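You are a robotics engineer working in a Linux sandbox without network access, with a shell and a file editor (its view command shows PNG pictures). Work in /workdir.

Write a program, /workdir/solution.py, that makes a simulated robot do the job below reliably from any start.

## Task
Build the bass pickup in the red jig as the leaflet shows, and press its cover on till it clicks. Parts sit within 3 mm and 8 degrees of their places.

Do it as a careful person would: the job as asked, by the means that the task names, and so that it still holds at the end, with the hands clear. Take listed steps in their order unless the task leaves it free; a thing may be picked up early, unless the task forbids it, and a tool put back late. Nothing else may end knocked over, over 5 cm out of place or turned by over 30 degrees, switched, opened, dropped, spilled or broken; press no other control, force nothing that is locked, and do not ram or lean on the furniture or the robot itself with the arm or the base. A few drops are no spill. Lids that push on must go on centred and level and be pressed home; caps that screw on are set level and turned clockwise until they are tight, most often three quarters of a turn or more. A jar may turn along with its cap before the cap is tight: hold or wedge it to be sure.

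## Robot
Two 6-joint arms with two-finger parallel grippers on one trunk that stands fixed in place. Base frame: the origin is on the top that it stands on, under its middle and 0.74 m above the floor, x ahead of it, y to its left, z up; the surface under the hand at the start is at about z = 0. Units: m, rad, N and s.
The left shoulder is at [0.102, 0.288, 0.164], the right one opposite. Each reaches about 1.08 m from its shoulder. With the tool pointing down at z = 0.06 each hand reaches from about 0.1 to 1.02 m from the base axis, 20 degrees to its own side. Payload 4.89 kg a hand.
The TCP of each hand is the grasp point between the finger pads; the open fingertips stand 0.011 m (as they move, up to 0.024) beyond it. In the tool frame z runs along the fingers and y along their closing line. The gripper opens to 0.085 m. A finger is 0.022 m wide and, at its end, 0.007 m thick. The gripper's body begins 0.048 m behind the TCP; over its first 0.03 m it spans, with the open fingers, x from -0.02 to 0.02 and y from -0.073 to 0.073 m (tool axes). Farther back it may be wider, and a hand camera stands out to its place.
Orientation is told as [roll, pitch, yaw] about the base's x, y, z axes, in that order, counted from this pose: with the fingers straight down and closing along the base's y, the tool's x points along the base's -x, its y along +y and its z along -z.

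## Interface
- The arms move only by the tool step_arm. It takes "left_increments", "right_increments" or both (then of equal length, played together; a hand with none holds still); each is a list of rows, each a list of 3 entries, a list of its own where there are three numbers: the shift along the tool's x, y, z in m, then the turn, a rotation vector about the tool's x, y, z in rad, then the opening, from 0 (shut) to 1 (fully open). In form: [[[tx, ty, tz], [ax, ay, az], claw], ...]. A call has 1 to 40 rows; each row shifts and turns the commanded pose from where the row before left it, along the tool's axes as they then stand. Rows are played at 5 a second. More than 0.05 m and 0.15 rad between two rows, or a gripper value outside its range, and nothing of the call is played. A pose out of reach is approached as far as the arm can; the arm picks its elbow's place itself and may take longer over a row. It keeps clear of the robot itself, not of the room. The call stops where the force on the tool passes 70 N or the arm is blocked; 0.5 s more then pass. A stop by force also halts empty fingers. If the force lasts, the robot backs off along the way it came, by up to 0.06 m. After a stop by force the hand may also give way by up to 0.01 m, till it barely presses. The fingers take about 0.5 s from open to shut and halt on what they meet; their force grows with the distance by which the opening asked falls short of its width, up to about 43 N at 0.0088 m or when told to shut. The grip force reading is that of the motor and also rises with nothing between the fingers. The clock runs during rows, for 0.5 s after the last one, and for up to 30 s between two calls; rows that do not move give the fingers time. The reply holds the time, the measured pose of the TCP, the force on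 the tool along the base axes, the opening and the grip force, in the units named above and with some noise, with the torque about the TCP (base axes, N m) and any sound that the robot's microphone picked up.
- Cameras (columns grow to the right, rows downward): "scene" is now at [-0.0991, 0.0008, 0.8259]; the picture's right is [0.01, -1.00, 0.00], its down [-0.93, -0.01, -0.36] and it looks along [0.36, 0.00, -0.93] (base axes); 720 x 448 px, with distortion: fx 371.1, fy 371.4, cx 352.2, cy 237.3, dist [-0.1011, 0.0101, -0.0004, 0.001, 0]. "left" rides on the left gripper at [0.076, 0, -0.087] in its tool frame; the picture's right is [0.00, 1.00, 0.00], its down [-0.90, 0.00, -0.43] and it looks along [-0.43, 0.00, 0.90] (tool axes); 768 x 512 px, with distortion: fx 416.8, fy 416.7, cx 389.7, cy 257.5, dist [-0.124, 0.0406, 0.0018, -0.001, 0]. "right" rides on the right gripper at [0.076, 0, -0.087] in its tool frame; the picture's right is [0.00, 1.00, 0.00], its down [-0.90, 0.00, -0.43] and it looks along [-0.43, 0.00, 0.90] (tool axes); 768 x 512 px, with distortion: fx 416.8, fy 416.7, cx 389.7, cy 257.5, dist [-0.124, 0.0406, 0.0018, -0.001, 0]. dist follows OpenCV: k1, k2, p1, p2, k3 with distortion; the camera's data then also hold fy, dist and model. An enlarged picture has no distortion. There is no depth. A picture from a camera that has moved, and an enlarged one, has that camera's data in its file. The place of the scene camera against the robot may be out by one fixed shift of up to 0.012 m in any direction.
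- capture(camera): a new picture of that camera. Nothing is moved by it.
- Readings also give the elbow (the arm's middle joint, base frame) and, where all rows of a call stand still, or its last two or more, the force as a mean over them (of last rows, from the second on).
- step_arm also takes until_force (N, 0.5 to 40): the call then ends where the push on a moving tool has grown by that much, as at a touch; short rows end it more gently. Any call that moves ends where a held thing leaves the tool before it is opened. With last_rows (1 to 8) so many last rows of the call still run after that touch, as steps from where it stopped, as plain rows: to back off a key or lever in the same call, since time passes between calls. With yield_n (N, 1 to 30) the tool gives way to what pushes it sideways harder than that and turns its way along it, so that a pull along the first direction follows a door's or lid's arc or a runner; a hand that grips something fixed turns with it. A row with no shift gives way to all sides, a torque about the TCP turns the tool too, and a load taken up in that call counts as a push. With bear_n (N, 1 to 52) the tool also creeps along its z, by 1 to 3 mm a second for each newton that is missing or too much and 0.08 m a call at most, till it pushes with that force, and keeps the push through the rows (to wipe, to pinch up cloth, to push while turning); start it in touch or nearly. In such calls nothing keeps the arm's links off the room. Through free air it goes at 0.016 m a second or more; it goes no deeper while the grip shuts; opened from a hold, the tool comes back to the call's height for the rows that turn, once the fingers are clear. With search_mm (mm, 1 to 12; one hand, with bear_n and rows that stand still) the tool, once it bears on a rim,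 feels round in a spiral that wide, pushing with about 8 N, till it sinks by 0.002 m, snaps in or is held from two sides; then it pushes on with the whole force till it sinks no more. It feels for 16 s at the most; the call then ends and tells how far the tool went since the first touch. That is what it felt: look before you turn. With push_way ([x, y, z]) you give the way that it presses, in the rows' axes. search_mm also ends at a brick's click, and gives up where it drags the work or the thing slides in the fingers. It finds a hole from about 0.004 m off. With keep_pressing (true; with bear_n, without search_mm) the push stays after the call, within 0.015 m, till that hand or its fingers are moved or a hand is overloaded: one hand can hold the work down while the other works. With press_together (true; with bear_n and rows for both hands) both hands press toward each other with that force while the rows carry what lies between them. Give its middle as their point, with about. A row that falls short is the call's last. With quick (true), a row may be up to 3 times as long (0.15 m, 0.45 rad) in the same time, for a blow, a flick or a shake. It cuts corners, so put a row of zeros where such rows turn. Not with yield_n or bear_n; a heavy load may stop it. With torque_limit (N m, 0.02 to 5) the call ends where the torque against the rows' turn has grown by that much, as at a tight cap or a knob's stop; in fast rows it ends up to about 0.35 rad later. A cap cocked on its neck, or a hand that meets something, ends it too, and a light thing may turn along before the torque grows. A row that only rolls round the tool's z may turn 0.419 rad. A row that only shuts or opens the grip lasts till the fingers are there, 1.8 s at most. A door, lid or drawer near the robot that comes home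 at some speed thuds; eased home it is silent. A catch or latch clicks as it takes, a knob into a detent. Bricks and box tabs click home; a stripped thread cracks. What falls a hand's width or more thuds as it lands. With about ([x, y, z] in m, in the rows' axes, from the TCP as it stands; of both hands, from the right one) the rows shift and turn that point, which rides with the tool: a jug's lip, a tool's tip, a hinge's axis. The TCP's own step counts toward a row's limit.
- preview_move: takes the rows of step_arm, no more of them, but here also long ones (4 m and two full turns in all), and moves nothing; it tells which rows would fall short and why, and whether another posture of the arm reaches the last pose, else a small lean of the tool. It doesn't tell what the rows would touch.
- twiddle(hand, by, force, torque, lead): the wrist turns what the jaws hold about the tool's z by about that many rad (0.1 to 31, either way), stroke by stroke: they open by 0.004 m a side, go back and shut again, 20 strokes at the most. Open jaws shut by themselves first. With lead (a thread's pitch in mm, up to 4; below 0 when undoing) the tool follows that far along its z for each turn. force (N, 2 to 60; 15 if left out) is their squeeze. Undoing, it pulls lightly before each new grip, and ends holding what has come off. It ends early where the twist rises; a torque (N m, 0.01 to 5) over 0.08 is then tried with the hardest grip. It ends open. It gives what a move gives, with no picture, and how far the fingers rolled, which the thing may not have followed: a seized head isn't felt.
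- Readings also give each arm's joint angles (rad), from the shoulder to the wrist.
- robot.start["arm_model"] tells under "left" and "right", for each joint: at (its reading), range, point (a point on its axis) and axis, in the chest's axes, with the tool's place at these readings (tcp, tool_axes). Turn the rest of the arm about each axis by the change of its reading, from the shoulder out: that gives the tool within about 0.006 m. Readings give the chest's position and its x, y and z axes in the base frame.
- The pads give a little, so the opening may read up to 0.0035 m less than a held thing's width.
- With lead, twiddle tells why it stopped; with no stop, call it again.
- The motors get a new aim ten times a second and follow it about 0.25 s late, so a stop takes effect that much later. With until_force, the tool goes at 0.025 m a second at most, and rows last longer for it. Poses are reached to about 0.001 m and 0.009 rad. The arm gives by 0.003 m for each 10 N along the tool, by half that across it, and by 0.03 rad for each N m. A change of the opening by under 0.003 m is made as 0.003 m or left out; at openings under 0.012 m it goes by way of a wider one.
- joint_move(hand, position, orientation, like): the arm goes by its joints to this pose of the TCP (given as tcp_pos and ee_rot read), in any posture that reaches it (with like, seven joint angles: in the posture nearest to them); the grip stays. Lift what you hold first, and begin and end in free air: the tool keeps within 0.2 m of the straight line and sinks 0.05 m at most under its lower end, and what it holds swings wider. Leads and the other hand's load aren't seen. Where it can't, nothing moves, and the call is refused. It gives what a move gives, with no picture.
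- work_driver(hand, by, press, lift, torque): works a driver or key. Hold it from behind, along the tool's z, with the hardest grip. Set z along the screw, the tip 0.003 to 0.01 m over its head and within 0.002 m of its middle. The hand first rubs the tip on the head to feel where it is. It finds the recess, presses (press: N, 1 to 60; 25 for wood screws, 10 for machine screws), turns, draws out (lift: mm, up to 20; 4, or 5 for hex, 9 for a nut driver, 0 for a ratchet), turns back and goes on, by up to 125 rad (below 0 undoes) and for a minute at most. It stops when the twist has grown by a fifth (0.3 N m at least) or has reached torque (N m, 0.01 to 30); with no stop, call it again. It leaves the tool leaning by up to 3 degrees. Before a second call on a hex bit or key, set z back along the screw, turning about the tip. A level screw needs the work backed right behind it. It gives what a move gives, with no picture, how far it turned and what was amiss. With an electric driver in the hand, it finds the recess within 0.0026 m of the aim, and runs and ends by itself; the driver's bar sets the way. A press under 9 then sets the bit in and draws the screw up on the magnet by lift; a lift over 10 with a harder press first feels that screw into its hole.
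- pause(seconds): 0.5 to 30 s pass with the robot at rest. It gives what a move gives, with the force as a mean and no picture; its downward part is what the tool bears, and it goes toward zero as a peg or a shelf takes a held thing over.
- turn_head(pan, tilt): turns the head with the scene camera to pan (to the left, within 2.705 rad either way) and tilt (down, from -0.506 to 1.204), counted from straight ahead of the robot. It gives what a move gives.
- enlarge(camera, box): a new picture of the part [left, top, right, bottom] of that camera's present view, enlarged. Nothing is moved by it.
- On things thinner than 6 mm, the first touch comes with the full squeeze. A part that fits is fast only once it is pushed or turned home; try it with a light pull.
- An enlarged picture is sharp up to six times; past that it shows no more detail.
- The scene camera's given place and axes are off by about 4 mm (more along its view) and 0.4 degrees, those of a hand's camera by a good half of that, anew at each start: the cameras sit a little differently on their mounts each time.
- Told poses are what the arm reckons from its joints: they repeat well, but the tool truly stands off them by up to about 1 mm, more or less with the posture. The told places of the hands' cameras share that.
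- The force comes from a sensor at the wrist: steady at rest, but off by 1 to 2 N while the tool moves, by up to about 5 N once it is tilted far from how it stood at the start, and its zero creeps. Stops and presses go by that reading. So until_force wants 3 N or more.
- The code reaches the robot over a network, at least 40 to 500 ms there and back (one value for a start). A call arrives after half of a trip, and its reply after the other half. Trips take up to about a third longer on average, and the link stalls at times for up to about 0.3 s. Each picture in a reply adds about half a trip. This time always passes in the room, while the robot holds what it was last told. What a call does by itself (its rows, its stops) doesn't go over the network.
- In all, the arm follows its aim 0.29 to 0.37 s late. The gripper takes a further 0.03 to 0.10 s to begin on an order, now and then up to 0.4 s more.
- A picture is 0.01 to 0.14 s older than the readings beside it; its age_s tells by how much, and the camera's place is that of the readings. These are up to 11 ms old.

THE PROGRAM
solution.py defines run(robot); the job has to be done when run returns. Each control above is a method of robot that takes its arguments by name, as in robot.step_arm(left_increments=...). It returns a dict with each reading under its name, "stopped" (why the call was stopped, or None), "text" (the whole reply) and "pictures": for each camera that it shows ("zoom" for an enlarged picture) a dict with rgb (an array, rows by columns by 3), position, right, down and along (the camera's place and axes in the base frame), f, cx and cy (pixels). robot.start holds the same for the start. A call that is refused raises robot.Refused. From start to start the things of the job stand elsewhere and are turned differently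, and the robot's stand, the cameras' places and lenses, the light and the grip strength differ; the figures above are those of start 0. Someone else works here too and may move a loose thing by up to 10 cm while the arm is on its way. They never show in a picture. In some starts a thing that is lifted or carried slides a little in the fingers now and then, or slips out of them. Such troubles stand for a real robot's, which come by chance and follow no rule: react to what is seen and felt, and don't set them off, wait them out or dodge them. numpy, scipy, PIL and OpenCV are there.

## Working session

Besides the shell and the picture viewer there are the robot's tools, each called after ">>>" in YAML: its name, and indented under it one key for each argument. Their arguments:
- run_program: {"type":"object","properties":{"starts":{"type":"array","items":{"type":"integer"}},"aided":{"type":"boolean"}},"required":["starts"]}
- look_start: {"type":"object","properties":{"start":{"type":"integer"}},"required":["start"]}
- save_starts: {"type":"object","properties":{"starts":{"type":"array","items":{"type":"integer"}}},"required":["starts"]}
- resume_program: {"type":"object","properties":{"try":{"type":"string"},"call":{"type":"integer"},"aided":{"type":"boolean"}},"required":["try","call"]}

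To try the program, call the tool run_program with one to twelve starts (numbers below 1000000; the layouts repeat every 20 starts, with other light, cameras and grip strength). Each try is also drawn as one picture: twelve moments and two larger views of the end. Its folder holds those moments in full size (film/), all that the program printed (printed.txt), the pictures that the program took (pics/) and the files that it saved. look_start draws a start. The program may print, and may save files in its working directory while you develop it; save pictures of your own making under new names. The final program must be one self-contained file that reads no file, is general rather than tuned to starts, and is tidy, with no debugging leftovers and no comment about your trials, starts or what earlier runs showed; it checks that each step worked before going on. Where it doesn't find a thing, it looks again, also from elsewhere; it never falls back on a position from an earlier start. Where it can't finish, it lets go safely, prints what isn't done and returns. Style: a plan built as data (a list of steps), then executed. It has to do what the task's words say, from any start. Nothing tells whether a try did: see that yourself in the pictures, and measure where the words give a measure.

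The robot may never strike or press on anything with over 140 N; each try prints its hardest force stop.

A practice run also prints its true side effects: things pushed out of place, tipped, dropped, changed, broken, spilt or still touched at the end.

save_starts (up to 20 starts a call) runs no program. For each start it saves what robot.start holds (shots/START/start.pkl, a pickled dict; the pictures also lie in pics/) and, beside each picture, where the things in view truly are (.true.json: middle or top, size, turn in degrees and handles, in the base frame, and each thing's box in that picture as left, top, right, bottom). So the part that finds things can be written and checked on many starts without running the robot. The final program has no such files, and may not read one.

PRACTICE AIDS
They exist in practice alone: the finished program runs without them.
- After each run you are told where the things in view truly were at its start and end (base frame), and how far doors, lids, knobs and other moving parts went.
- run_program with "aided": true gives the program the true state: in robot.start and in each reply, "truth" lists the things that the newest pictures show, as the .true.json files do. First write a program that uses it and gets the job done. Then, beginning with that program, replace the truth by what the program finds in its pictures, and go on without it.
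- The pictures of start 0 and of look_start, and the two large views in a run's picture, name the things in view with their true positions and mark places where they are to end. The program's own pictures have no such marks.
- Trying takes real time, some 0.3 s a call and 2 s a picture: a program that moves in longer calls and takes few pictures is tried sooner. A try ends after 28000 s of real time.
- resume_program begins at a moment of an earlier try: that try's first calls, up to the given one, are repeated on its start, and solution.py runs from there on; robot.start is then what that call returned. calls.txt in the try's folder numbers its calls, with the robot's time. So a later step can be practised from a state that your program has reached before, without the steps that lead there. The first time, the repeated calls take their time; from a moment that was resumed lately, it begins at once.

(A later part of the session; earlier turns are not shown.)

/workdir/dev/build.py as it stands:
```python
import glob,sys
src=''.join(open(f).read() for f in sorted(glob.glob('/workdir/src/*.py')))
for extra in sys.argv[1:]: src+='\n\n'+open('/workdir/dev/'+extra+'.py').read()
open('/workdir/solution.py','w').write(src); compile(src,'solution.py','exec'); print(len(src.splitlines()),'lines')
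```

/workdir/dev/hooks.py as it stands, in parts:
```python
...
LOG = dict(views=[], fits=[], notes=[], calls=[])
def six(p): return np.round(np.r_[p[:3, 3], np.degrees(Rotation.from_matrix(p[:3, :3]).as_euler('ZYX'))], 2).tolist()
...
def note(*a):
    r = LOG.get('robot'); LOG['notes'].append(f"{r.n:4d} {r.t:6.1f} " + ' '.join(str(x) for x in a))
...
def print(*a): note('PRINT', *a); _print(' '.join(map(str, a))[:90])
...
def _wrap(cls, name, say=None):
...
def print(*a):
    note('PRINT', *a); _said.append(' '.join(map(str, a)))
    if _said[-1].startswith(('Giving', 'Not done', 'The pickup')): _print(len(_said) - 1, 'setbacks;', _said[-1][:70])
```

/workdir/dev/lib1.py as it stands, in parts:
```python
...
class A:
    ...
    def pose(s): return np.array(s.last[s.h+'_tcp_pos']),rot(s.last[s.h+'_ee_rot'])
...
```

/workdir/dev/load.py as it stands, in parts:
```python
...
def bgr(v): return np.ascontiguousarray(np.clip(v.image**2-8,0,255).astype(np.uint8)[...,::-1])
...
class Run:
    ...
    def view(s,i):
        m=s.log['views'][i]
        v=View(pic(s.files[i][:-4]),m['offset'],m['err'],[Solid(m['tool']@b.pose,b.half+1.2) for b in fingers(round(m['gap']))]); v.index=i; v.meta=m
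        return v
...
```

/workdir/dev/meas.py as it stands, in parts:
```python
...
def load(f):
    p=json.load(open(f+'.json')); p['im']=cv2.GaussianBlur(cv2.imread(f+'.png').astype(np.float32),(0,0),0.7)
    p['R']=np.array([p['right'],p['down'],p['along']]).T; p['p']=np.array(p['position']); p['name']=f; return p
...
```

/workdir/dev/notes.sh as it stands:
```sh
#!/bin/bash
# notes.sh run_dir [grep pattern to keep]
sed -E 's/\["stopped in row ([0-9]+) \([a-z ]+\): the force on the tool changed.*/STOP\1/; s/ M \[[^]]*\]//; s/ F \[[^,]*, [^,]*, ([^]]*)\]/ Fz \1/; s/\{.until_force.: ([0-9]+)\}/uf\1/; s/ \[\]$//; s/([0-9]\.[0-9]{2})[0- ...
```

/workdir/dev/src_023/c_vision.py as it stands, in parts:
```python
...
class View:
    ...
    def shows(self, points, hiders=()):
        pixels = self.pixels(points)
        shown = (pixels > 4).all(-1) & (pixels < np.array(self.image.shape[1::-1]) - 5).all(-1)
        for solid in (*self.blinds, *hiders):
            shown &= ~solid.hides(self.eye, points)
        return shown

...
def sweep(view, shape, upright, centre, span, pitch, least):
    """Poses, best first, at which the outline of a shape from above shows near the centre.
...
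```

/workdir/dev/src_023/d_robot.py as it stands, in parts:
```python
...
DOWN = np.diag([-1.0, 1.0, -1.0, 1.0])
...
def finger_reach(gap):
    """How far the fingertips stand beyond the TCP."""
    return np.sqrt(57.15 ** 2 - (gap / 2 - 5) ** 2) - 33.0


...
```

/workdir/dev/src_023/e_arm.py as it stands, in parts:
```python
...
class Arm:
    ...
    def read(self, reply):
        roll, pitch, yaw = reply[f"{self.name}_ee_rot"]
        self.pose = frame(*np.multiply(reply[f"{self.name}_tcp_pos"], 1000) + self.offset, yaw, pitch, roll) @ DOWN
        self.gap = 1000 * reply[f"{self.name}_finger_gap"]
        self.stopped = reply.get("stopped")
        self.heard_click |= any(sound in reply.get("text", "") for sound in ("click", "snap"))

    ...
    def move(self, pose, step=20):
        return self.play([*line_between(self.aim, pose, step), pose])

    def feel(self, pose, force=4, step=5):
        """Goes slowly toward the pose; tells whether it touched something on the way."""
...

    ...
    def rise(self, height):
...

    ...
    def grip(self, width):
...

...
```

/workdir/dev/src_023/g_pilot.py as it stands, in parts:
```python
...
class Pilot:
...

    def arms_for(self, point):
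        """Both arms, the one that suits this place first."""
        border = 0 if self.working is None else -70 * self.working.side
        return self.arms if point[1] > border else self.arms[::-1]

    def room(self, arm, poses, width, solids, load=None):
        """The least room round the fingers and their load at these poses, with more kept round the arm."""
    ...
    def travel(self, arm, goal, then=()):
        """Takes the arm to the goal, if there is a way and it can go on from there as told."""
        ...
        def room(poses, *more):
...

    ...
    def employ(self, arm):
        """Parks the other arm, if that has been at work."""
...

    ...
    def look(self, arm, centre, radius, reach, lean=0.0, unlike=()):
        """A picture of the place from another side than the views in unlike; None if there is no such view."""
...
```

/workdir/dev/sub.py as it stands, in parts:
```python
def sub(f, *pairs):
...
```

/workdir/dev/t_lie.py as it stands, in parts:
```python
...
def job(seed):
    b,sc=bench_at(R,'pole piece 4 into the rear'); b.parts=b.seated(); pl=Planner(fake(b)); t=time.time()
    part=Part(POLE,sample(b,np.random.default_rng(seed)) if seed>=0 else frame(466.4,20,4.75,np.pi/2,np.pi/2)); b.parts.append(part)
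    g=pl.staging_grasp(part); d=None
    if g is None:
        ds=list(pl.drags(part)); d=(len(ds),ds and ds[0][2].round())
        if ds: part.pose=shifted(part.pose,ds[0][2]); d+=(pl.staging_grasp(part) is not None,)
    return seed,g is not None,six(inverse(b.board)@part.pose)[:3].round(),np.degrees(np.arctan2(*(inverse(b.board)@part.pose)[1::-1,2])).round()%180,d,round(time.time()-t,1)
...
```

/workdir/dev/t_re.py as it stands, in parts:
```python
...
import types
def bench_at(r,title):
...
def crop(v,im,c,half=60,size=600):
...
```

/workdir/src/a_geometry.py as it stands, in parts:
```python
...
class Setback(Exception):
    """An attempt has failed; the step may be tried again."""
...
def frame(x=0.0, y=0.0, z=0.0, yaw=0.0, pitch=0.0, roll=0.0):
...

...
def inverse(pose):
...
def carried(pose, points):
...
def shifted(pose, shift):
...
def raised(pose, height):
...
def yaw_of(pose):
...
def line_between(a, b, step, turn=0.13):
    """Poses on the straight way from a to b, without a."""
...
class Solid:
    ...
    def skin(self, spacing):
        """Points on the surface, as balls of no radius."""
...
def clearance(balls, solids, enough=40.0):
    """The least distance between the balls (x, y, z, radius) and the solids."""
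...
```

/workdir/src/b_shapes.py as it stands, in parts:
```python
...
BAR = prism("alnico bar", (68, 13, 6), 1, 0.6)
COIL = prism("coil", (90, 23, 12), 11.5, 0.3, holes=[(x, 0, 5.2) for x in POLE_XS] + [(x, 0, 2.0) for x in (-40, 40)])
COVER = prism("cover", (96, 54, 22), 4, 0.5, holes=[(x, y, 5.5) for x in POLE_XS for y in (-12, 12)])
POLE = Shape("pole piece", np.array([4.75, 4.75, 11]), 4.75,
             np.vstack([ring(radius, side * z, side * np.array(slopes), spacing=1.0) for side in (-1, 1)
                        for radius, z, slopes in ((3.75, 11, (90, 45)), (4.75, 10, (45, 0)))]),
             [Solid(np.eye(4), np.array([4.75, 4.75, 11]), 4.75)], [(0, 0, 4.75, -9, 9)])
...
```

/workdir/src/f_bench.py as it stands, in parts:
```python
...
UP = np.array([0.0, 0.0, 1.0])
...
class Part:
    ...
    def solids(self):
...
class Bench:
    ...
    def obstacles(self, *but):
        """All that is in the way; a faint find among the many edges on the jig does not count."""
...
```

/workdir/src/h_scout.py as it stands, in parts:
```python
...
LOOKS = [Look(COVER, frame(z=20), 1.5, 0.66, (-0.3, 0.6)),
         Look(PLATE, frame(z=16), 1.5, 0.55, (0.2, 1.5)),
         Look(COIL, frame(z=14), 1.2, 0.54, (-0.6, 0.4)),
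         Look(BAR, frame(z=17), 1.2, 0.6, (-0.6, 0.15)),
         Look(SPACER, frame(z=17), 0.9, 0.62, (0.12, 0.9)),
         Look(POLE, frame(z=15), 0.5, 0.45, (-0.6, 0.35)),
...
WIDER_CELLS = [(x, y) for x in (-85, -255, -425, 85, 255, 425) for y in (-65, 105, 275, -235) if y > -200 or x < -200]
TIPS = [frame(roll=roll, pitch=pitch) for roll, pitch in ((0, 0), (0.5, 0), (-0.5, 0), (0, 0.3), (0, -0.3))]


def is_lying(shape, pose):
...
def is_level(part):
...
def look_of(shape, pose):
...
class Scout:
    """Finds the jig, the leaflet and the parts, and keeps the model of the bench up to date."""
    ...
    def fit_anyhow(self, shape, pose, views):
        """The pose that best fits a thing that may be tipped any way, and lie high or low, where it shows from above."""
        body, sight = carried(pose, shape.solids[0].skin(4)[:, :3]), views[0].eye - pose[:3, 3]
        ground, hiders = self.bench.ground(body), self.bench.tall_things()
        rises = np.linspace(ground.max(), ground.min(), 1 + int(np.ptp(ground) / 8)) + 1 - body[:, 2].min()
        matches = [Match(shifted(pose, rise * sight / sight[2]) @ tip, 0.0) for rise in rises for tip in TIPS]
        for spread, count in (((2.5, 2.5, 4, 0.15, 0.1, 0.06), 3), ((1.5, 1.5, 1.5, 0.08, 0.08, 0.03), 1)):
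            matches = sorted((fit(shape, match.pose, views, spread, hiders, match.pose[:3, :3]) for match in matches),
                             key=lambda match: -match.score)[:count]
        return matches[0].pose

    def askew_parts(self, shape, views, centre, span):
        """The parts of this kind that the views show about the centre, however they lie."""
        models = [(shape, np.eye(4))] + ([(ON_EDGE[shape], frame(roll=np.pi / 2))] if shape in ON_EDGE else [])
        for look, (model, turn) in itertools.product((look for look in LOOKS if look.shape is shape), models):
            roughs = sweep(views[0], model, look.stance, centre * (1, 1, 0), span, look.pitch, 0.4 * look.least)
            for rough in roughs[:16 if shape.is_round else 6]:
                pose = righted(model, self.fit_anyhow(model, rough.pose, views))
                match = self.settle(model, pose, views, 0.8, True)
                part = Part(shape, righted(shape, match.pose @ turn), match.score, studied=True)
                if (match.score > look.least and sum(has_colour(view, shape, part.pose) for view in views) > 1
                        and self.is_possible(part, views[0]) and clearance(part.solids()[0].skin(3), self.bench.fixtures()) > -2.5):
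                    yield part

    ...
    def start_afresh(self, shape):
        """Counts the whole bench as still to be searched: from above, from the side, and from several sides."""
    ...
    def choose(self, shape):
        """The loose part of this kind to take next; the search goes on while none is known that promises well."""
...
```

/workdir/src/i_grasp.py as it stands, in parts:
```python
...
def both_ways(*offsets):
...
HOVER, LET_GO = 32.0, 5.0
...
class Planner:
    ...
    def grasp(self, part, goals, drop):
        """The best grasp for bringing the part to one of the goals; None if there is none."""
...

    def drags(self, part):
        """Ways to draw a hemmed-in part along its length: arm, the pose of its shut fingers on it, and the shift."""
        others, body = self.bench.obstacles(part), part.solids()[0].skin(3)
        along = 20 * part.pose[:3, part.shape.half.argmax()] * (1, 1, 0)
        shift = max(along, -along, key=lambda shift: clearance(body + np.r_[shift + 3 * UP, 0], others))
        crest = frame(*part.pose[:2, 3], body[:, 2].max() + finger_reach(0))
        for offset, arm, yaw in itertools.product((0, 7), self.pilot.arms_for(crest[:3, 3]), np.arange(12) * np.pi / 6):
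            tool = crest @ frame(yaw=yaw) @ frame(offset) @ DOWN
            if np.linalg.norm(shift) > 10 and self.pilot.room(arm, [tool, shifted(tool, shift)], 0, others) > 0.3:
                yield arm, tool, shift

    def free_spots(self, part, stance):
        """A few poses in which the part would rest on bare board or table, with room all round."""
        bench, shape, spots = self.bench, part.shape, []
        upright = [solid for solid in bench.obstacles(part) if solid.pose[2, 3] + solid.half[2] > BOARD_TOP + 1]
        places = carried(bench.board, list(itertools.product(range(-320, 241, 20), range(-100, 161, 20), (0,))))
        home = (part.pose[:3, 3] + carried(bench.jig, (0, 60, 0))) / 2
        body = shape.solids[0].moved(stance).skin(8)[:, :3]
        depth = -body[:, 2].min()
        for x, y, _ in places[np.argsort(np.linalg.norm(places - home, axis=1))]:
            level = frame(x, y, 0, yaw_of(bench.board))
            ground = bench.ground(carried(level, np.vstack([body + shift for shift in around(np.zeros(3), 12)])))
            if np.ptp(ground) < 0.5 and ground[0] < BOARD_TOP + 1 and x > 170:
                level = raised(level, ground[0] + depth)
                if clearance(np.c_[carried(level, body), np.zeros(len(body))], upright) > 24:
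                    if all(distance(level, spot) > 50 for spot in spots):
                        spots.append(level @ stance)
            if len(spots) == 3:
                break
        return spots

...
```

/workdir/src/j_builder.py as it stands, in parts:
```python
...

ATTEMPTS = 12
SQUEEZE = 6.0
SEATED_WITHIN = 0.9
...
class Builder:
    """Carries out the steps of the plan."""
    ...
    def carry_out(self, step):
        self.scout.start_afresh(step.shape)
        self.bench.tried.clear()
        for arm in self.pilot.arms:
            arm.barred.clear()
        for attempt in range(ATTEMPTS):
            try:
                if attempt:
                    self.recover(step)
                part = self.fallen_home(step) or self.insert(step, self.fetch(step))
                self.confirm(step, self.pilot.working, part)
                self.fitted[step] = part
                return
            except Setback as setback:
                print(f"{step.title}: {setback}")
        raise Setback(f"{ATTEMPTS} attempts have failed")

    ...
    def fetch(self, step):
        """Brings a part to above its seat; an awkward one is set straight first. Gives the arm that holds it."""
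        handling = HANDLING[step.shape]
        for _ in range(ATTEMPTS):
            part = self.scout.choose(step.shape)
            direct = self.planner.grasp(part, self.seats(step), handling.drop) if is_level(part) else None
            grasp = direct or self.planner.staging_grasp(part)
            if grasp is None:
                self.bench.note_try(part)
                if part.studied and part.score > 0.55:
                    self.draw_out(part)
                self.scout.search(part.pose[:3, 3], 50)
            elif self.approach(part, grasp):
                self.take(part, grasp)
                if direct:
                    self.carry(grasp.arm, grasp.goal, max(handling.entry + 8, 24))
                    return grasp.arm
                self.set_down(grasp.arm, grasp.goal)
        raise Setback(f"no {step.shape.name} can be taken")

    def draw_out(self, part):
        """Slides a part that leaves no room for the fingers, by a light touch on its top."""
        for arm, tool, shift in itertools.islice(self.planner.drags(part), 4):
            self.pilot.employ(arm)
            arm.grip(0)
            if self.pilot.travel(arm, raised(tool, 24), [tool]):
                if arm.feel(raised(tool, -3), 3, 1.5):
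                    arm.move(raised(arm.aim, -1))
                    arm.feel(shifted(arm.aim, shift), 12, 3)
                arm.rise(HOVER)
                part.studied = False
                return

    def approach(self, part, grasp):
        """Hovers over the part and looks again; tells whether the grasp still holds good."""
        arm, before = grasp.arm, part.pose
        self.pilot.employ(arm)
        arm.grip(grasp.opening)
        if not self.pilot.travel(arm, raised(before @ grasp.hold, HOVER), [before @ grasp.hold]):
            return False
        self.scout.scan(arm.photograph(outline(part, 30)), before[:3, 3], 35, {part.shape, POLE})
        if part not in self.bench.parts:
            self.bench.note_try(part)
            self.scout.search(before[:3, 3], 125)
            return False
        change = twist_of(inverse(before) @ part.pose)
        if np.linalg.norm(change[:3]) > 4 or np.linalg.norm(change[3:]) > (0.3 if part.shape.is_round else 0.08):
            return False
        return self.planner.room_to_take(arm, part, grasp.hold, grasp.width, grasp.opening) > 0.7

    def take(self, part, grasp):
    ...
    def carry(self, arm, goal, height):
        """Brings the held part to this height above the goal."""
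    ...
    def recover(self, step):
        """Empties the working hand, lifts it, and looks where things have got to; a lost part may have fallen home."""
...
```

```bash
cd /workdir; export OMP_NUM_THREADS=1 OPENBLAS_NUM_THREADS=1; cat > dev/t1.py <<'E'
exec(open('/workdir/dev/t_re.py').read())
r=Run('runs/024_start56')
for n,kw,o in r.log['calls']:
    if 30<=n<=33 or 47<=n<=49 or 57<=n<=59 or 74<=n<=76: print(n,kw,o['right_tcp_pos'],np.round(o['right_ee_rot'],2),o['right_wrist_force'],o['stopped'])
ims=[]
for i in (0,9,13,18): v=r.view(i); ims.append(crop(v,bgr(v),(270,-135,14),45,400))
cv2.imwrite('dev/m.png',np.hstack(ims))
E
python3 dev/t1.py; W=150 dev/notes.sh runs/024_start56 | grep "STEP\|approach True\|take\b\|set_down" | grep -v SETBACK | head -20;  ls -la --time-style=full-iso runs/024_start56 | head -8
```

```text
30 {'until_force': 3} [0.2697, -0.1195, 0.0421] [-0.  0.  0.] [-0.7, -2.1, 7.0] stopped in row 18 (right hand): the force on the tool changed by as much as was asked; the commanded pose now lies on the row's line, as far along as the tool got
31 {} [0.2698, -0.1195, 0.0421] [-0.  0.  0.] [0.4, -0.4, 3.2] None
32 {'until_force': 12} [0.269, -0.1163, 0.0421] [0. 0. 0.] [-1.3, 0.3, 2.9] stopped in row 3 (right hand): the force on the tool changed by as much as was asked; the commanded pose now lies on the row's line, as far along as the tool got
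33 {} [0.269, -0.1166, 0.0731] [-0.  0.  0.] [0.4, -0.6, 1.0] None
47 {'until_force': 3} [0.2696, -0.1193, 0.0424] [ 0.  0. -0.] [0.0, -0.5, 0.4] stopped in row 19 (right hand): the force on the tool changed by as much as was asked; the commanded pose now lies on the row's line, as far along as the tool got
48 {} [0.2698, -0.1192, 0.0423] [ 0.  0. -0.] [-0.1, -1.2, 2.9] None
49 {'until_force': 12} [0.2689, -0.1157, 0.0423] [ 0.  0. -0.] [-0.3, 0.6, 3.3] stopped in row 3 (right hand): the force on the tool changed by as much as was asked; the commanded pose now lies on the row's line, as far along as the tool got
57 {'until_force': 3} [0.2805, -0.15, 0.0424] [ 0.  0. -0.] [0.5, 0.4, 0.5] stopped in row 18 (right hand): the force on the tool changed by as much as was asked; the commanded pose now lies on the row's line, as far along as the tool got
58 {} [0.2807, -0.1499, 0.0423] [ 0.  0. -0.] [0.0, 0.3, 3.0] None
59 {'until_force': 12} [0.272, -0.134, 0.0422] [ 0.  0. -0.] [-0.6, -0.2, 1.8] stopped in row 7 (right hand): the force on the tool changed by as much as was asked; the commanded pose now lies on the row's line, as far along as the tool got
74 {'until_force': 3} [0.2744, -0.1487, 0.0424] [ 0.   -0.    1.57] [-0.5, -0.5, 1.3] stopped in row 19 (right hand): the force on the tool changed by as much as was asked; the commanded pose now lies on the row's line, as far along as the tool got
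75 {} [0.2746, -0.1486, 0.0423] [ 0.   -0.    1.57] [-0.8, -0.9, 3.9] None
76 {'until_force': 12} [0.2647, -0.1316, 0.0426] [0.   0.   1.57] [-0.1, -3.5, 5.7] None
   1 1372.4 ==== STEP pole piece 2 into the rear coil
1154 4763.1 approach True v306 pole piece [276.0,-143.17,13.71,139.27,90.0,-1.62] 0.72 right w9.5 open13.0 tilt46 hold[-22.97,0.0,13.66]
1159 4771.6 take gap 9.2
1166 4786.6 set_down [351.6,-60.61,20.0,89.88,0.0,0.0]
1177 4807.2 approach True v310 pole piece [351.27,-61.3,20.09,-0.0,0.01,-0.0] 0.82 right w9.5 open21.5 tilt0 hold[0.0,0.0,24.15]
1182 4815.6 take gap 9.2
1198 4837.8 ==== STEP pole piece 3 into the rear coil
1217 4900.4 approach True v320 pole piece [269.61,-117.42,13.83,-84.67,90.0,-178.71] 0.53 right w22 open34 tilt23 hold[-22.82,1.91,0.0]
1222 4909.2 take gap 21.8
1229 4920.2 set_down [251.69,-20.4,13.75,89.88,90.0,0.0]
1233 4940.5 approach True v322 pole piece [250.83,-20.54,13.83,-89.7,90.0,-179.72] 0.78 right w9.5 open21.5 tilt34 hold[-22.29,-0.0,12.56]
1238 4949.0 take gap 9.2
1245 4964.5 set_down [251.9,79.6,20.0,89.88,0.0,0.0]
1251 4982.2 approach True v324 pole piece [251.82,80.46,20.05,0.0,-0.0,0.0] 0.72 left w9.5 open21.5 tilt0 hold[0.0,0.0,24.15]
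1256 4990.5 take gap 9.2
1272 5012.9 ==== STEP pole piece 4 into the rear coil
total 20552
drwxr-xr-x  4 agent agent     4096 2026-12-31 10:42:31.561017185 +0000 .
drwxr-xr-x 96 agent agent     4096 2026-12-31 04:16:42.184040782 +0000 ..
-rw-r--r--  1 agent agent    88461 1970-01-01 00:00:00.000000000 +0000 calls.txt
drwxr-xr-x  2 agent agent     4096 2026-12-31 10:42:31.329017175 +0000 film
-rw-r--r--  1 agent agent  1539915 1970-01-01 00:00:00.000000000 +0000 film.png
-rw-r--r--  1 agent agent 19185870 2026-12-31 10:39:30.309009540 +0000 log.pkl
-rw-r--r--  1 agent agent    52169 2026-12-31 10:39:30.370157236 +0000 notes.txt
```

View /workdir/dev/m.png

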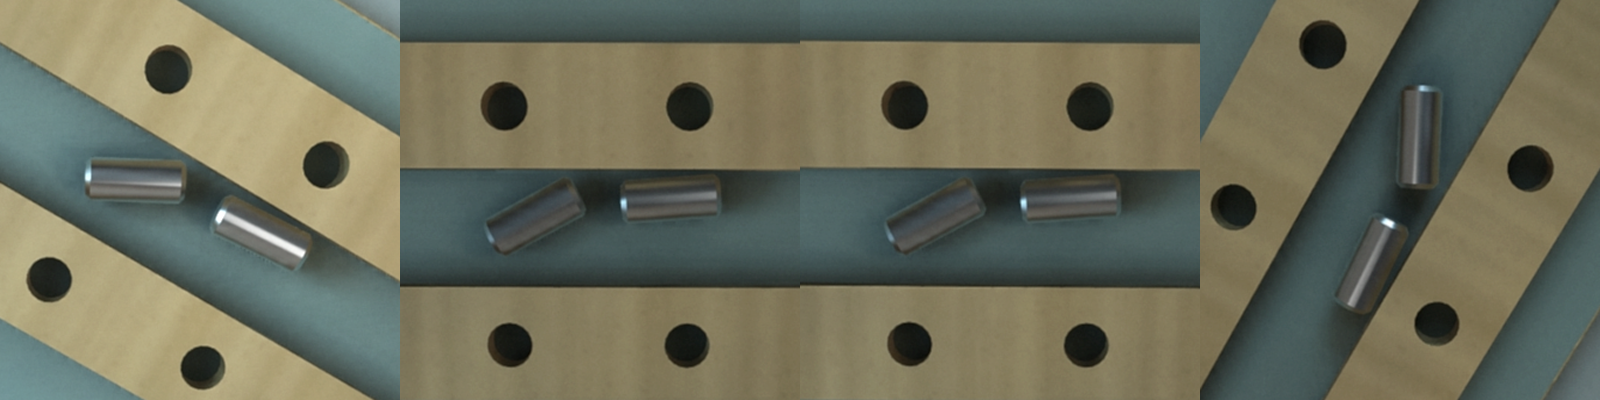

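```bash
cd /workdir; export OMP_NUM_THREADS=1 OPENBLAS_NUM_THREADS=1; python3 - <<'E'
import re
s=open('src/i_grasp.py').read()
a=s.index('    def drags(self, part):'); b=s.index('    def free_spots(')
s=s[:a]+'''    def pushes(self, part):
        """Ways to push a hemmed-in part along the board's axes: arm, the pose of its shut fingers beside it, and the shift."""
        others, body = self.bench.obstacles(part), part.solids()[0].skin(3)
        foot = frame(*part.pose[:2, 3], body[:, 2].min() + 3 + finger_reach(0), yaw_of(self.bench.board))
        ways = [foot @ frame(yaw=quarter * np.pi / 2) for quarter in range(4)]
        for way in sorted(ways, key=lambda way: -clearance(body + np.r_[12 * way[:3, 0] + 3 * UP, 0], others)):
            behind, shift = carried(inverse(way), body[:, :3])[:, 0].min() - 13, 24 * way[:3, 0]
            for aside, turn, arm in itertools.product(both_ways(4, 8), (0, np.pi), self.pilot.arms_for(foot[:3, 3])):
                tool = way @ frame(behind, aside, yaw=turn) @ DOWN
                if self.pilot.room(arm, [tool, *line_between(tool, shifted(tool, shift), 8)], 0, others) > 1:
                    yield arm, tool, shift

'''+s[b:]
open('src/i_grasp.py','w').write(s)
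s=open('src/j_builder.py').read()
a=s.index('    def draw_out(self, part):'); b=s.index('    def approach(')
s=s[:a]+'''    def push_out(self, part):
        """Gently pushes on a part that leaves no room for the fingers; that also turns it square to the board."""
        for arm, tool, shift in itertools.islice(self.planner.pushes(part), 4):
            self.pilot.employ(arm)
            arm.grip(0)
            if self.pilot.travel(arm, raised(tool, HOVER), [tool]):
                if not arm.feel(tool, 4, 3):
                    arm.feel(shifted(tool, shift), 6, 2)
                    arm.move(shifted(arm.aim, -0.1 * shift))
                arm.rise(HOVER)
                part.studied = False
                return

'''+s[b:]
s=s.replace('self.draw_out(part)','self.push_out(part)')
open('src/j_builder.py','w').write(s)
E
PYTHONPATH=dev python3 - <<'E'
from sub import sub
sub('src/j_builder.py',("ATTEMPTS = 12\n","ATTEMPTS, STEP_SECONDS = 12, 1200\n"),
("""        for attempt in range(ATTEMPTS):
            try:""","""        deadline = self.pilot.clock() + STEP_SECONDS
        for attempt in itertools.takewhile(lambda _: self.pilot.clock() < deadline, range(ATTEMPTS)):
            try:"""),
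('raise Setback(f"{ATTEMPTS} attempts have failed")','raise Setback("all attempts have failed")'),
("""        for _ in range(ATTEMPTS):
            part = self.scout.choose""","""        for _ in range(7):
            part = self.scout.choose"""))
sub('src/e_arm.py',("""        self.stopped = reply.get("stopped")
""","""        self.stopped, self.time = reply.get("stopped"), reply["time_s"]
"""))
sub('src/g_pilot.py',("    def arms_for(self, point):","""    def clock(self):
        return max(arm.time for arm in self.arms)

    def arms_for(self, point):"""))
sub('src/h_scout.py',
("TIPS = [frame(roll=roll, pitch=pitch) for roll, pitch in ((0, 0), (0.5, 0), (-0.5, 0), (0, 0.3), (0, -0.3))]\n",
 "TIPS = [frame(roll=roll, pitch=pitch) for roll, pitch in ((0, 0), (0.5, 0), (-0.5, 0), (0, 0.3), (0, -0.3))]\nPOLE_TIPS = [frame(pitch=pitch) for pitch in (0, 0.35, -0.35, 0.7, -0.7)]\n"),
("@ tip, 0.0) for rise in rises for tip in TIPS]","@ tip, 0.0)\n                   for rise in rises for tip in (POLE_TIPS if shape.is_round else TIPS)]"),
("""        for look, (model, turn) in itertools.product((look for look in LOOKS if look.shape is shape), models):
            roughs = sweep(views[0], model, look.stance, centre * (1, 1, 0), span, look.pitch, 0.4 * look.least)
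            for rough in roughs[:16 if shape.is_round else 6]:
""","""        look = look_of(shape, frame(pitch=np.pi / 2))
        for model, turn in models:
            for rough in sweep(views[0], model, look.stance, centre * (1, 1, 0), span, look.pitch, 0.5 * look.least)[:2 + span // 15]:
"""))
E
cat >> dev/hooks.py <<'E'
_askew = Scout.askew_parts
def _ask(s, shape, views, centre, span):
    t = _time.process_time(); out = list(_askew(s, shape, views, centre, span))
    note('study', shape.name, centre.round(), span, [v.index for v in views], '%.0fs' % (_time.process_time() - t), [(six(p.pose), round(float(p.score), 2)) for p in out]); return out
Scout.askew_parts = _ask
_wrap(Builder, 'push_out', lambda o, s, p: six(p.pose))
E
cat > dev/t1.py <<'E'
exec(open('/workdir/dev/t_re.py').read())
import warnings; warnings.simplefilter('ignore')
def go(run,step,shape,c,idx,span,st=None):
    r=Run('runs/'+run); b,sc=bench_at(Run('runs/'+(st or run)),step); vs=[r.view(i) for i in idx]; t=time.time()
    print(run,[(six(p.pose).round(1).tolist(),round(p.score,2)) for p in sc.askew_parts(shape,vs,np.array(c,float),span)],'%.0fs'%(time.time()-t))
go('023_start64','alnico',BAR,(246,104,14),(54,55,57),70)
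go('023_start60','front',COIL,(275,70,30),(58,59),70)
go('023_start58','cover',COVER,(331,-11,30),(119,118),70)
go('024_start56','pole piece 2 into the rear',POLE,(273,-150,14),(2,3,4),20,'023_start56')
go('024_start56','pole piece 2 into the rear',POLE,(273,-150,14),(2,3,4),95,'023_start56')
E
timeout 500 python3 dev/t1.py
sed -i 's/pl.drags/pl.pushes/; s/        if ds: part.pose.*$//' dev/t_lie.py; timeout 200 python3 dev/t_lie.py 31 46 92 117 160 175 199 216 223 2>/dev/null
```

```text
023_start64 [([247.6, 103.6, 12.0, 79.3, 0.0, 0.0], np.float64(0.71))] 9s
023_start60 [([278.9, 67.2, 39.1, 108.5, 12.3, -17.3], np.float64(0.75))] 9s
023_start58 [([331.5, -14.4, 44.1, 89.1, -10.4, 0.3], np.float64(0.72))] 7s
024_start56 [([273.3, -149.7, 13.9, 117.5, 90.0, 0.0], np.float64(0.67))] 2s
024_start56 [([273.3, -149.7, 13.9, 117.5, 90.0, 0.0], np.float64(0.67)), ([269.3, -119.2, 14.0, 93.8, 90.0, -0.0], np.float64(0.67))] 7s
0 9
31 False [  47. -132.  -11.] 31.0 (8, array([ -0., -24.,   0.])) 6.1
46 False [  46. -126.  -11.] 139.0 (8, array([ 0., 24.,  0.])) 5.6
92 False [ -63. -125.  -11.] 153.0 (8, array([ 0., 24.,  0.])) 5.9
117 False [ 19. -53.  -2.] 19.0 (8, array([ -0., -24.,   0.])) 8.0
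160 False [-79.   1.  -2.] 119.0 (16, array([-24.,   0.,   0.])) 7.3
175 False [-77.  13.  -2.] 103.0 (8, array([-24.,   0.,   0.])) 7.9
199 False [-186. -125.  -11.] 154.0 (8, array([ 0., 24.,  0.])) 6.5
216 False [40. 54. -2.] 153.0 (16, array([ 0., 24.,  0.])) 6.4
223 False [-124. -125.  -11.] 30.0 (8, array([ 0., 24.,  0.])) 5.8
```

```bash
cd /workdir; python3 dev/mkresume.py runs/023_start56 "pole piece 2 into the rear" 2;  python3 dev/build.py hooks resume
```

```text
pole piece 2 into the rear coil call 722
1896 lines
```

>>> resume_program:
  try: "023_start56"
  call: 722

```text
start 56: the program ran to its end; ended at 1783 s after 181 calls; force stops 0; side effects: none; picture: runs/025_start56/film.png
truly, at the start (base frame, m): brass baseplate middle [0.325, 0.215, 0.027], turned -90.0 degrees; maple spacer middle [0.242, 0.265, 0.02], turned -90.0 degrees; maple spacer middle [0.242, 0.22, 0.02], turned -90.0 degrees; alnico bar middle [0.24, 0.15, 0.02], turned -90.0 degrees; wound coil middle [0.415, -0.135, 0.015], turned -90.0 degrees; wound coil middle [0.333, -0.164, 0.015], turned -95.0 degrees; pole piece middle [0.191, -0.046, 0.011], turned 157.0 degrees; pole piece middle [0.209, -0.123, 0.011], turned 10.0 degrees; pole piece middle [0.276, -0.129, 0.02], turned -40.0 degrees; pole piece middle [0.202, -0.216, 0.005], turned -88.0 degrees; pole piece middle [0.118, -0.085, 0.011], turned 158.0 degrees; pole piece middle [0.145, -0.078, 0.011], turned -70.0 degrees; pole piece middle [0.208, -0.176, 0.011], turned 76.0 degrees; pole piece middle [0.12, -0.178, 0.011], turned 125.0 degrees; pickup cover middle [0.412, 0.215, 0.02], turned -90.0 degrees; yellow duster middle [0.432, -0.408, 0.022], its own corners [[0.554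, -0.389, 0.021], [0.492, -0.414, 0.0], [0.324, -0.392, 0.002], [0.299, -0.414, 0.025]], 20% lying open
truly, at the end (base frame, m): brass baseplate middle [0.331, 0.041, 0.03], turned -90.0 degrees; maple spacer middle [0.331, 0.081, 0.026], turned -90.0 degrees; wound coil middle [0.343, 0.041, 0.035], turned -90.0 degrees; wound coil middle [0.319, 0.041, 0.035], turned -90.0 degrees; pole piece middle [0.319, 0.032, 0.034], turned 169.0 degrees; pole piece middle [0.031, -0.333, 0.005], turned 49.0 degrees; pole piece middle [0.343, 0.031, 0.034], turned -27.0 degrees; pole piece middle [0.319, 0.051, 0.034], turned 166.0 degrees; pole piece middle [0.319, 0.07, 0.034], turned -104.0 degrees; pole piece middle [0.343, 0.05, 0.034], turned -46.0 degrees; pickup cover middle [0.412, 0.215, 0.02], turned -90.0 degrees; orange t-shirt middle [0.479, 0.483, 0.037], its own corners (two of the hem, then the upper outer ends) [[0.488, 0.566, 0.002], [0.505, 0.475, 0.002], [0.377, 0.465, 0.001], [0.553, 0.54, 0.001]], the middle of its top edge [0.415, 0.387, 0.002], 17% lying open; yellow duster middle [0.432, -0.408, 0.022], its own corners [[0.554, -0.389, 0.021], [0.492, -0.414, 0.0], [0.324, -0.392, 0.002], [0.299, -0.414, 0.025]], 20% lying open
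1 setbacks; The pickup is built and its cover has clicked home.
```

```bash
cd /workdir; W=210 dev/notes.sh runs/025_start56 | grep -v "  fit\|PREVIEW\|lean\|PRINT" | head -50; export OMP_NUM_THREADS=1; W=170 dev/notes.sh runs/023_start56 | sed -n '/STEP pole piece 4 into the front/,/STEP pole piece 1 into the rear/p' | grep -v "  fit\|PREVIEW\|PRINT\|lean" | head -12; cat > dev/t1.py <<'E'
exec(open('/workdir/dev/t_re.py').read())
r=Run('runs/024_start56'); b,sc=bench_at(Run('runs/023_start56'),'pole piece 2 into the rear'); c=np.array([31,-333,5.]); ims=[]; out=[]
for i,m in enumerate(r.log['views']):
    if m['tag']=='search' and i>330:
        p=carried(inverse(m['told']),c)
        if p[2]>0 and np.abs(p[:2]/p[2]).max()<0.5: out.append((i,m['told'][:3,3].round()))
print(out[:12])
for i,_ in out[:12]:
    v=r.view(i)
    if v.shows(c[None])[0] and len(ims)<4: ims.append(crop(v,bgr(v),c,70,400)); print(i)
if ims: cv2.imwrite('dev/m.png',np.hstack(ims))
E
python3 dev/t1.py
```

```text
   1 1372.5 ==== STEP pole piece 2 into the rear coil
   6 1389.8 search [ 273. -150.   14.] (50,)  v0
   8 1400.8 search [ 269. -119.   14.] (50,)  v1
  15 1411.1 study pole piece [ 269. -119.   14.] 20 [2,3,4] 3s [([269.56,-119.13,13.87,-86.22,90.0,-0.0],0.63)]
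  23 1426.7 study pole piece [ 273. -150.   14.] 20 [5,6,7] 3s [([273.32,-149.69,14.04,117.72,89.99,0.0],0.75)]
  27 1446.6   call uf4 z 0.037 Fz 0.1 gap 0.0
  28 1450.0   call uf6 z 0.0366 Fz 0.3 gap 0.0
  30 1453.1 push_out [273.32,-149.69,14.04,117.72,89.99,0.0]
  33 1456.2 search [ 273. -150.   14.] (50,)  v8
  37 1472.6 approach False v9 pole piece [274.93,-133.97,13.78,155.81,90.0,-1.28] 0.86 right w9.5 open14.5 tilt34 hold[-24.39,0.0,-6.56]
  41 1490.6 approach False v10 pole piece [274.08,-133.74,13.79,157.85,90.0,0.91] 0.87 right w9.5 open21.5 tilt34 hold[-24.39,0.0,8.56]
  45 1509.5 approach True v11 pole piece [275.15,-133.98,13.76,156.88,90.0,0.06] 0.80 right w9.5 open14.5 tilt46 hold[-22.97,0.0,-9.66]
  47 1513.2   call uf4 z 0.0407 Fz 0.0 gap 0.0148
  50 1518.0 take gap 9.2
  55 1525.6   call uf3 z 0.0287 Fz 0.9 gap 0.0092 STOP7
  57 1529.2 set_down [191.64,-40.27,4.75,179.88,90.0,0.0]
  61 1548.3 approach True v13 pole piece [190.18,-40.45,5.05,0.83,89.99,179.98] 0.83 right w9.5 open21.5 tilt34 hold[-22.29,0.0,-12.56]
  63 1552.0   call uf4 z 0.0307 Fz 0.3 gap 0.0211
  66 1556.8 take gap 9.2
  71 1569.8   call uf3 z 0.0342 Fz 2.5 gap 0.0092 STOP7
  73 1573.3 set_down [251.73,-0.4,20.0,134.88,0.0,180.0]
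  73 1573.3 fetch SETBACK no pole piece can be taken
  80 1582.5 search [252.  -2.  16.] (110,)  v16
  84 1592.2 approach True v17 pole piece [250.75,-0.98,20.07,0.0,0.01,-0.0] 0.84 right w9.5 open21.5 tilt0 hold[0.0,0.0,24.15]
  86 1595.9   call uf4 z 0.0474 Fz 0.5 gap 0.0211
  89 1600.6 take gap 9.6
  95 1607.8   call uf3 z 0.0739 Fz 0.5 gap 0.0096
  96 1609.5   call uf8 z 0.0663 Fz 0.0 gap 0.0096
 101 1619.1   call uf4 z 0.0689 Fz 0.9 gap 0.0 STOP12
 101 1619.1 height_felt 0.06
 105 1622.9 is_in_seat True
 105 1622.9 ==== STEP pole piece 3 into the rear coil
 109 1636.0 approach True v22 pole piece [268.14,-113.95,13.91,79.55,90.0,-9.26] 0.46 right w22 open34 tilt23 hold[-23.6,0.07,0.0]
 111 1639.6   call uf4 z 0.041 Fz 0.3 gap 0.034
 114 1645.5 take gap 21.8
 119 1652.7   call uf3 z 0.0382 Fz 0.6 gap 0.0218 STOP7
 121 1656.2 set_down [251.69,-20.4,13.75,89.88,90.0,0.0]
 125 1676.5 approach True v24 pole piece [251.13,-21.04,13.9,-102.12,90.0,168.21] 0.77 right w9.5 open21.5 tilt34 hold[-22.29,-0.0,12.56]
 127 1680.2   call uf4 z 0.0395 Fz -0.9 gap 0.0207
 130 1685.1 take gap 9.2
 135 1697.0   call uf3 z 0.0315 Fz 2.7 gap 0.0092 STOP8
 137 1700.5 set_down [251.9,79.6,20.0,89.88,0.0,0.0]
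 146 1722.5 search [252.  80.  20.] (125,)  v27
 146 1722.5 approach False v27 pole piece [251.9,79.6,20.0,0.0,0.0,0.0] 0.77 left w9.5 open21.5 tilt0 hold[0.0,0.0,24.15]
 154 1734.8 study pole piece [252.  85.  20.] 20 [28,29,30] 2s
 158 1743.8 approach True v31 pole piece [251.92,84.48,19.96,-0.0,-0.0,0.01] 0.73 left w9.5 open21.5 tilt0 hold[0.0,0.0,24.15]
 160 1747.5   call uf4 z 0.0471 Fz 0.2 gap 0.0218
 163 1753.0 take gap 9.2
 169 1760.2   call uf3 z 0.0733 Fz 0.5 gap 0.0092
 170 1761.8   call uf8 z 0.0661 Fz 0.3 gap 0.0092
 465  828.7 ==== STEP pole piece 4 into the front coil
 469  844.9 approach True v92 pole piece [253.25,40.05,13.86,-87.0,90.0,-177.23] 0.78 right w9.5 open21.5 tilt34 hold[-22.29,0.0,-12.56]
 471  848.5   call uf4 z 0.0393 Fz 1.5 gap 0.0218
 474  853.2 take gap 9.6
 479  865.5   call uf3 z 0.0323 Fz 2.7 gap 0.0096 STOP8
 481  869.1 set_down [251.82,39.6,20.0,89.88,0.0,180.0]
 485  881.1 approach True v94 pole piece [250.99,-20.97,20.05,0.0,0.01,-0.0] 0.83 right w9.5 open21.5 tilt0 hold[0.0,0.0,24.15]
 487  884.7   call uf4 z 0.0474 Fz 0.7 gap 0.0218
 490  889.4 take gap 9.6
 492  892.1 INJECT drop pole piece [320.3,68.9,59.98,-0.16,0.0,-0.23]
 494  895.1 fetch SETBACK the pole piece slipped out
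 500  901.6 search [320.  68.  16.] (110,)  v96
[(346, array([  57., -216.,  326.])), (350, array([  57., -324.,  320.])), (351, array([  65., -302.,  221.])), (355, array([  64., -302.,  220.])), (356, array([  64., -304.,  220.])), (357, array([  64., -304.,  220.])), (390, array([ 377., -237.,  312.])), (391, array([ 207., -236.,  312.])), (394, array([ 87.,  46., 311.])), (396, array([ 292., -151.,  312.])), (397, array([  58., -125.,  313.])), (400, array([ 292., -322.,  313.]))]
346
350
351
355
```

```bash
cd /workdir; cat > dev/tricks.py <<'E'
# ---- practice only: puts parts into awkward poses, to exercise the recovery
DROP_P = 0.17
_co2 = Builder.carry_out
def _misplace(s, step, goals_of, height):
    r = _dice['r']; part = s.scout.choose(step.shape)
    if not (is_level(part) or part.shape is POLE): return
    g = s.planner.grasp(part, goals_of(part), 1)
    if g is None or not s.approach(part, g): return note('TRICK none')
    LOG['tag'] = 'trick'; s.take(part, g); arm = g.arm; arm.load.safe = True
    s.carry(arm, g.goal, 20); tool = g.goal @ inverse(arm.load.pose); arm.feel(raised(tool, height), 3, 2)
    note('INJECT trick', part.shape.name, six(arm.pose @ arm.load.pose))
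    arm.grip(g.width + 6); arm.rise(HOVER); arm.grip(g.width - SQUEEZE); s.recover(step)
def _tricky(s, step):
    r = _dice['r']
    try:
        if step.title.startswith(('left spacer', 'alnico')) and r.random() < 0.4:
            s.scout.start_afresh(step.shape)
            _misplace(s, step, lambda part: [p for a in (1, -1) for spot in s.planner.free_spots(part, frame(roll=a * np.pi / 2)) for p in (spot, frame(*spot[:3, 3], np.pi / 2) @ frame(*-spot[:3, 3]) @ spot)], 0)
        if step.title in ('pole piece 3 into the front coil', 'pole piece 4 into the rear coil') and r.random() < 0.6:
            s.scout.start_afresh(step.shape); at = s.bench.jig @ frame(r.uniform(-35, 35), r.uniform(-16, 16), 42, r.uniform(0, np.pi))
            _misplace(s, step, lambda part: [at @ frame(yaw=y, pitch=np.pi / 2) @ frame(yaw=k * np.pi / 4) for y in (0, np.pi) for k in range(8)], 0)
    except Setback as e:
        note('TRICK failed', e)
        with suppress(Setback): s.recover(step)
    return _co2(s, step)
Builder.carry_out = _tricky
E
cat dev/build.py; python3 dev/build.py hooks drops tricks
```

```text
import glob,sys
src=''.join(open(f).read() for f in sorted(glob.glob('/workdir/src/*.py')))
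for extra in sys.argv[1:]: src+='\n\n'+open('/workdir/dev/'+extra+'.py').read()
open('/workdir/solution.py','w').write(src); compile(src,'solution.py','exec'); print(len(src.splitlines()),'lines')
1922 lines
```

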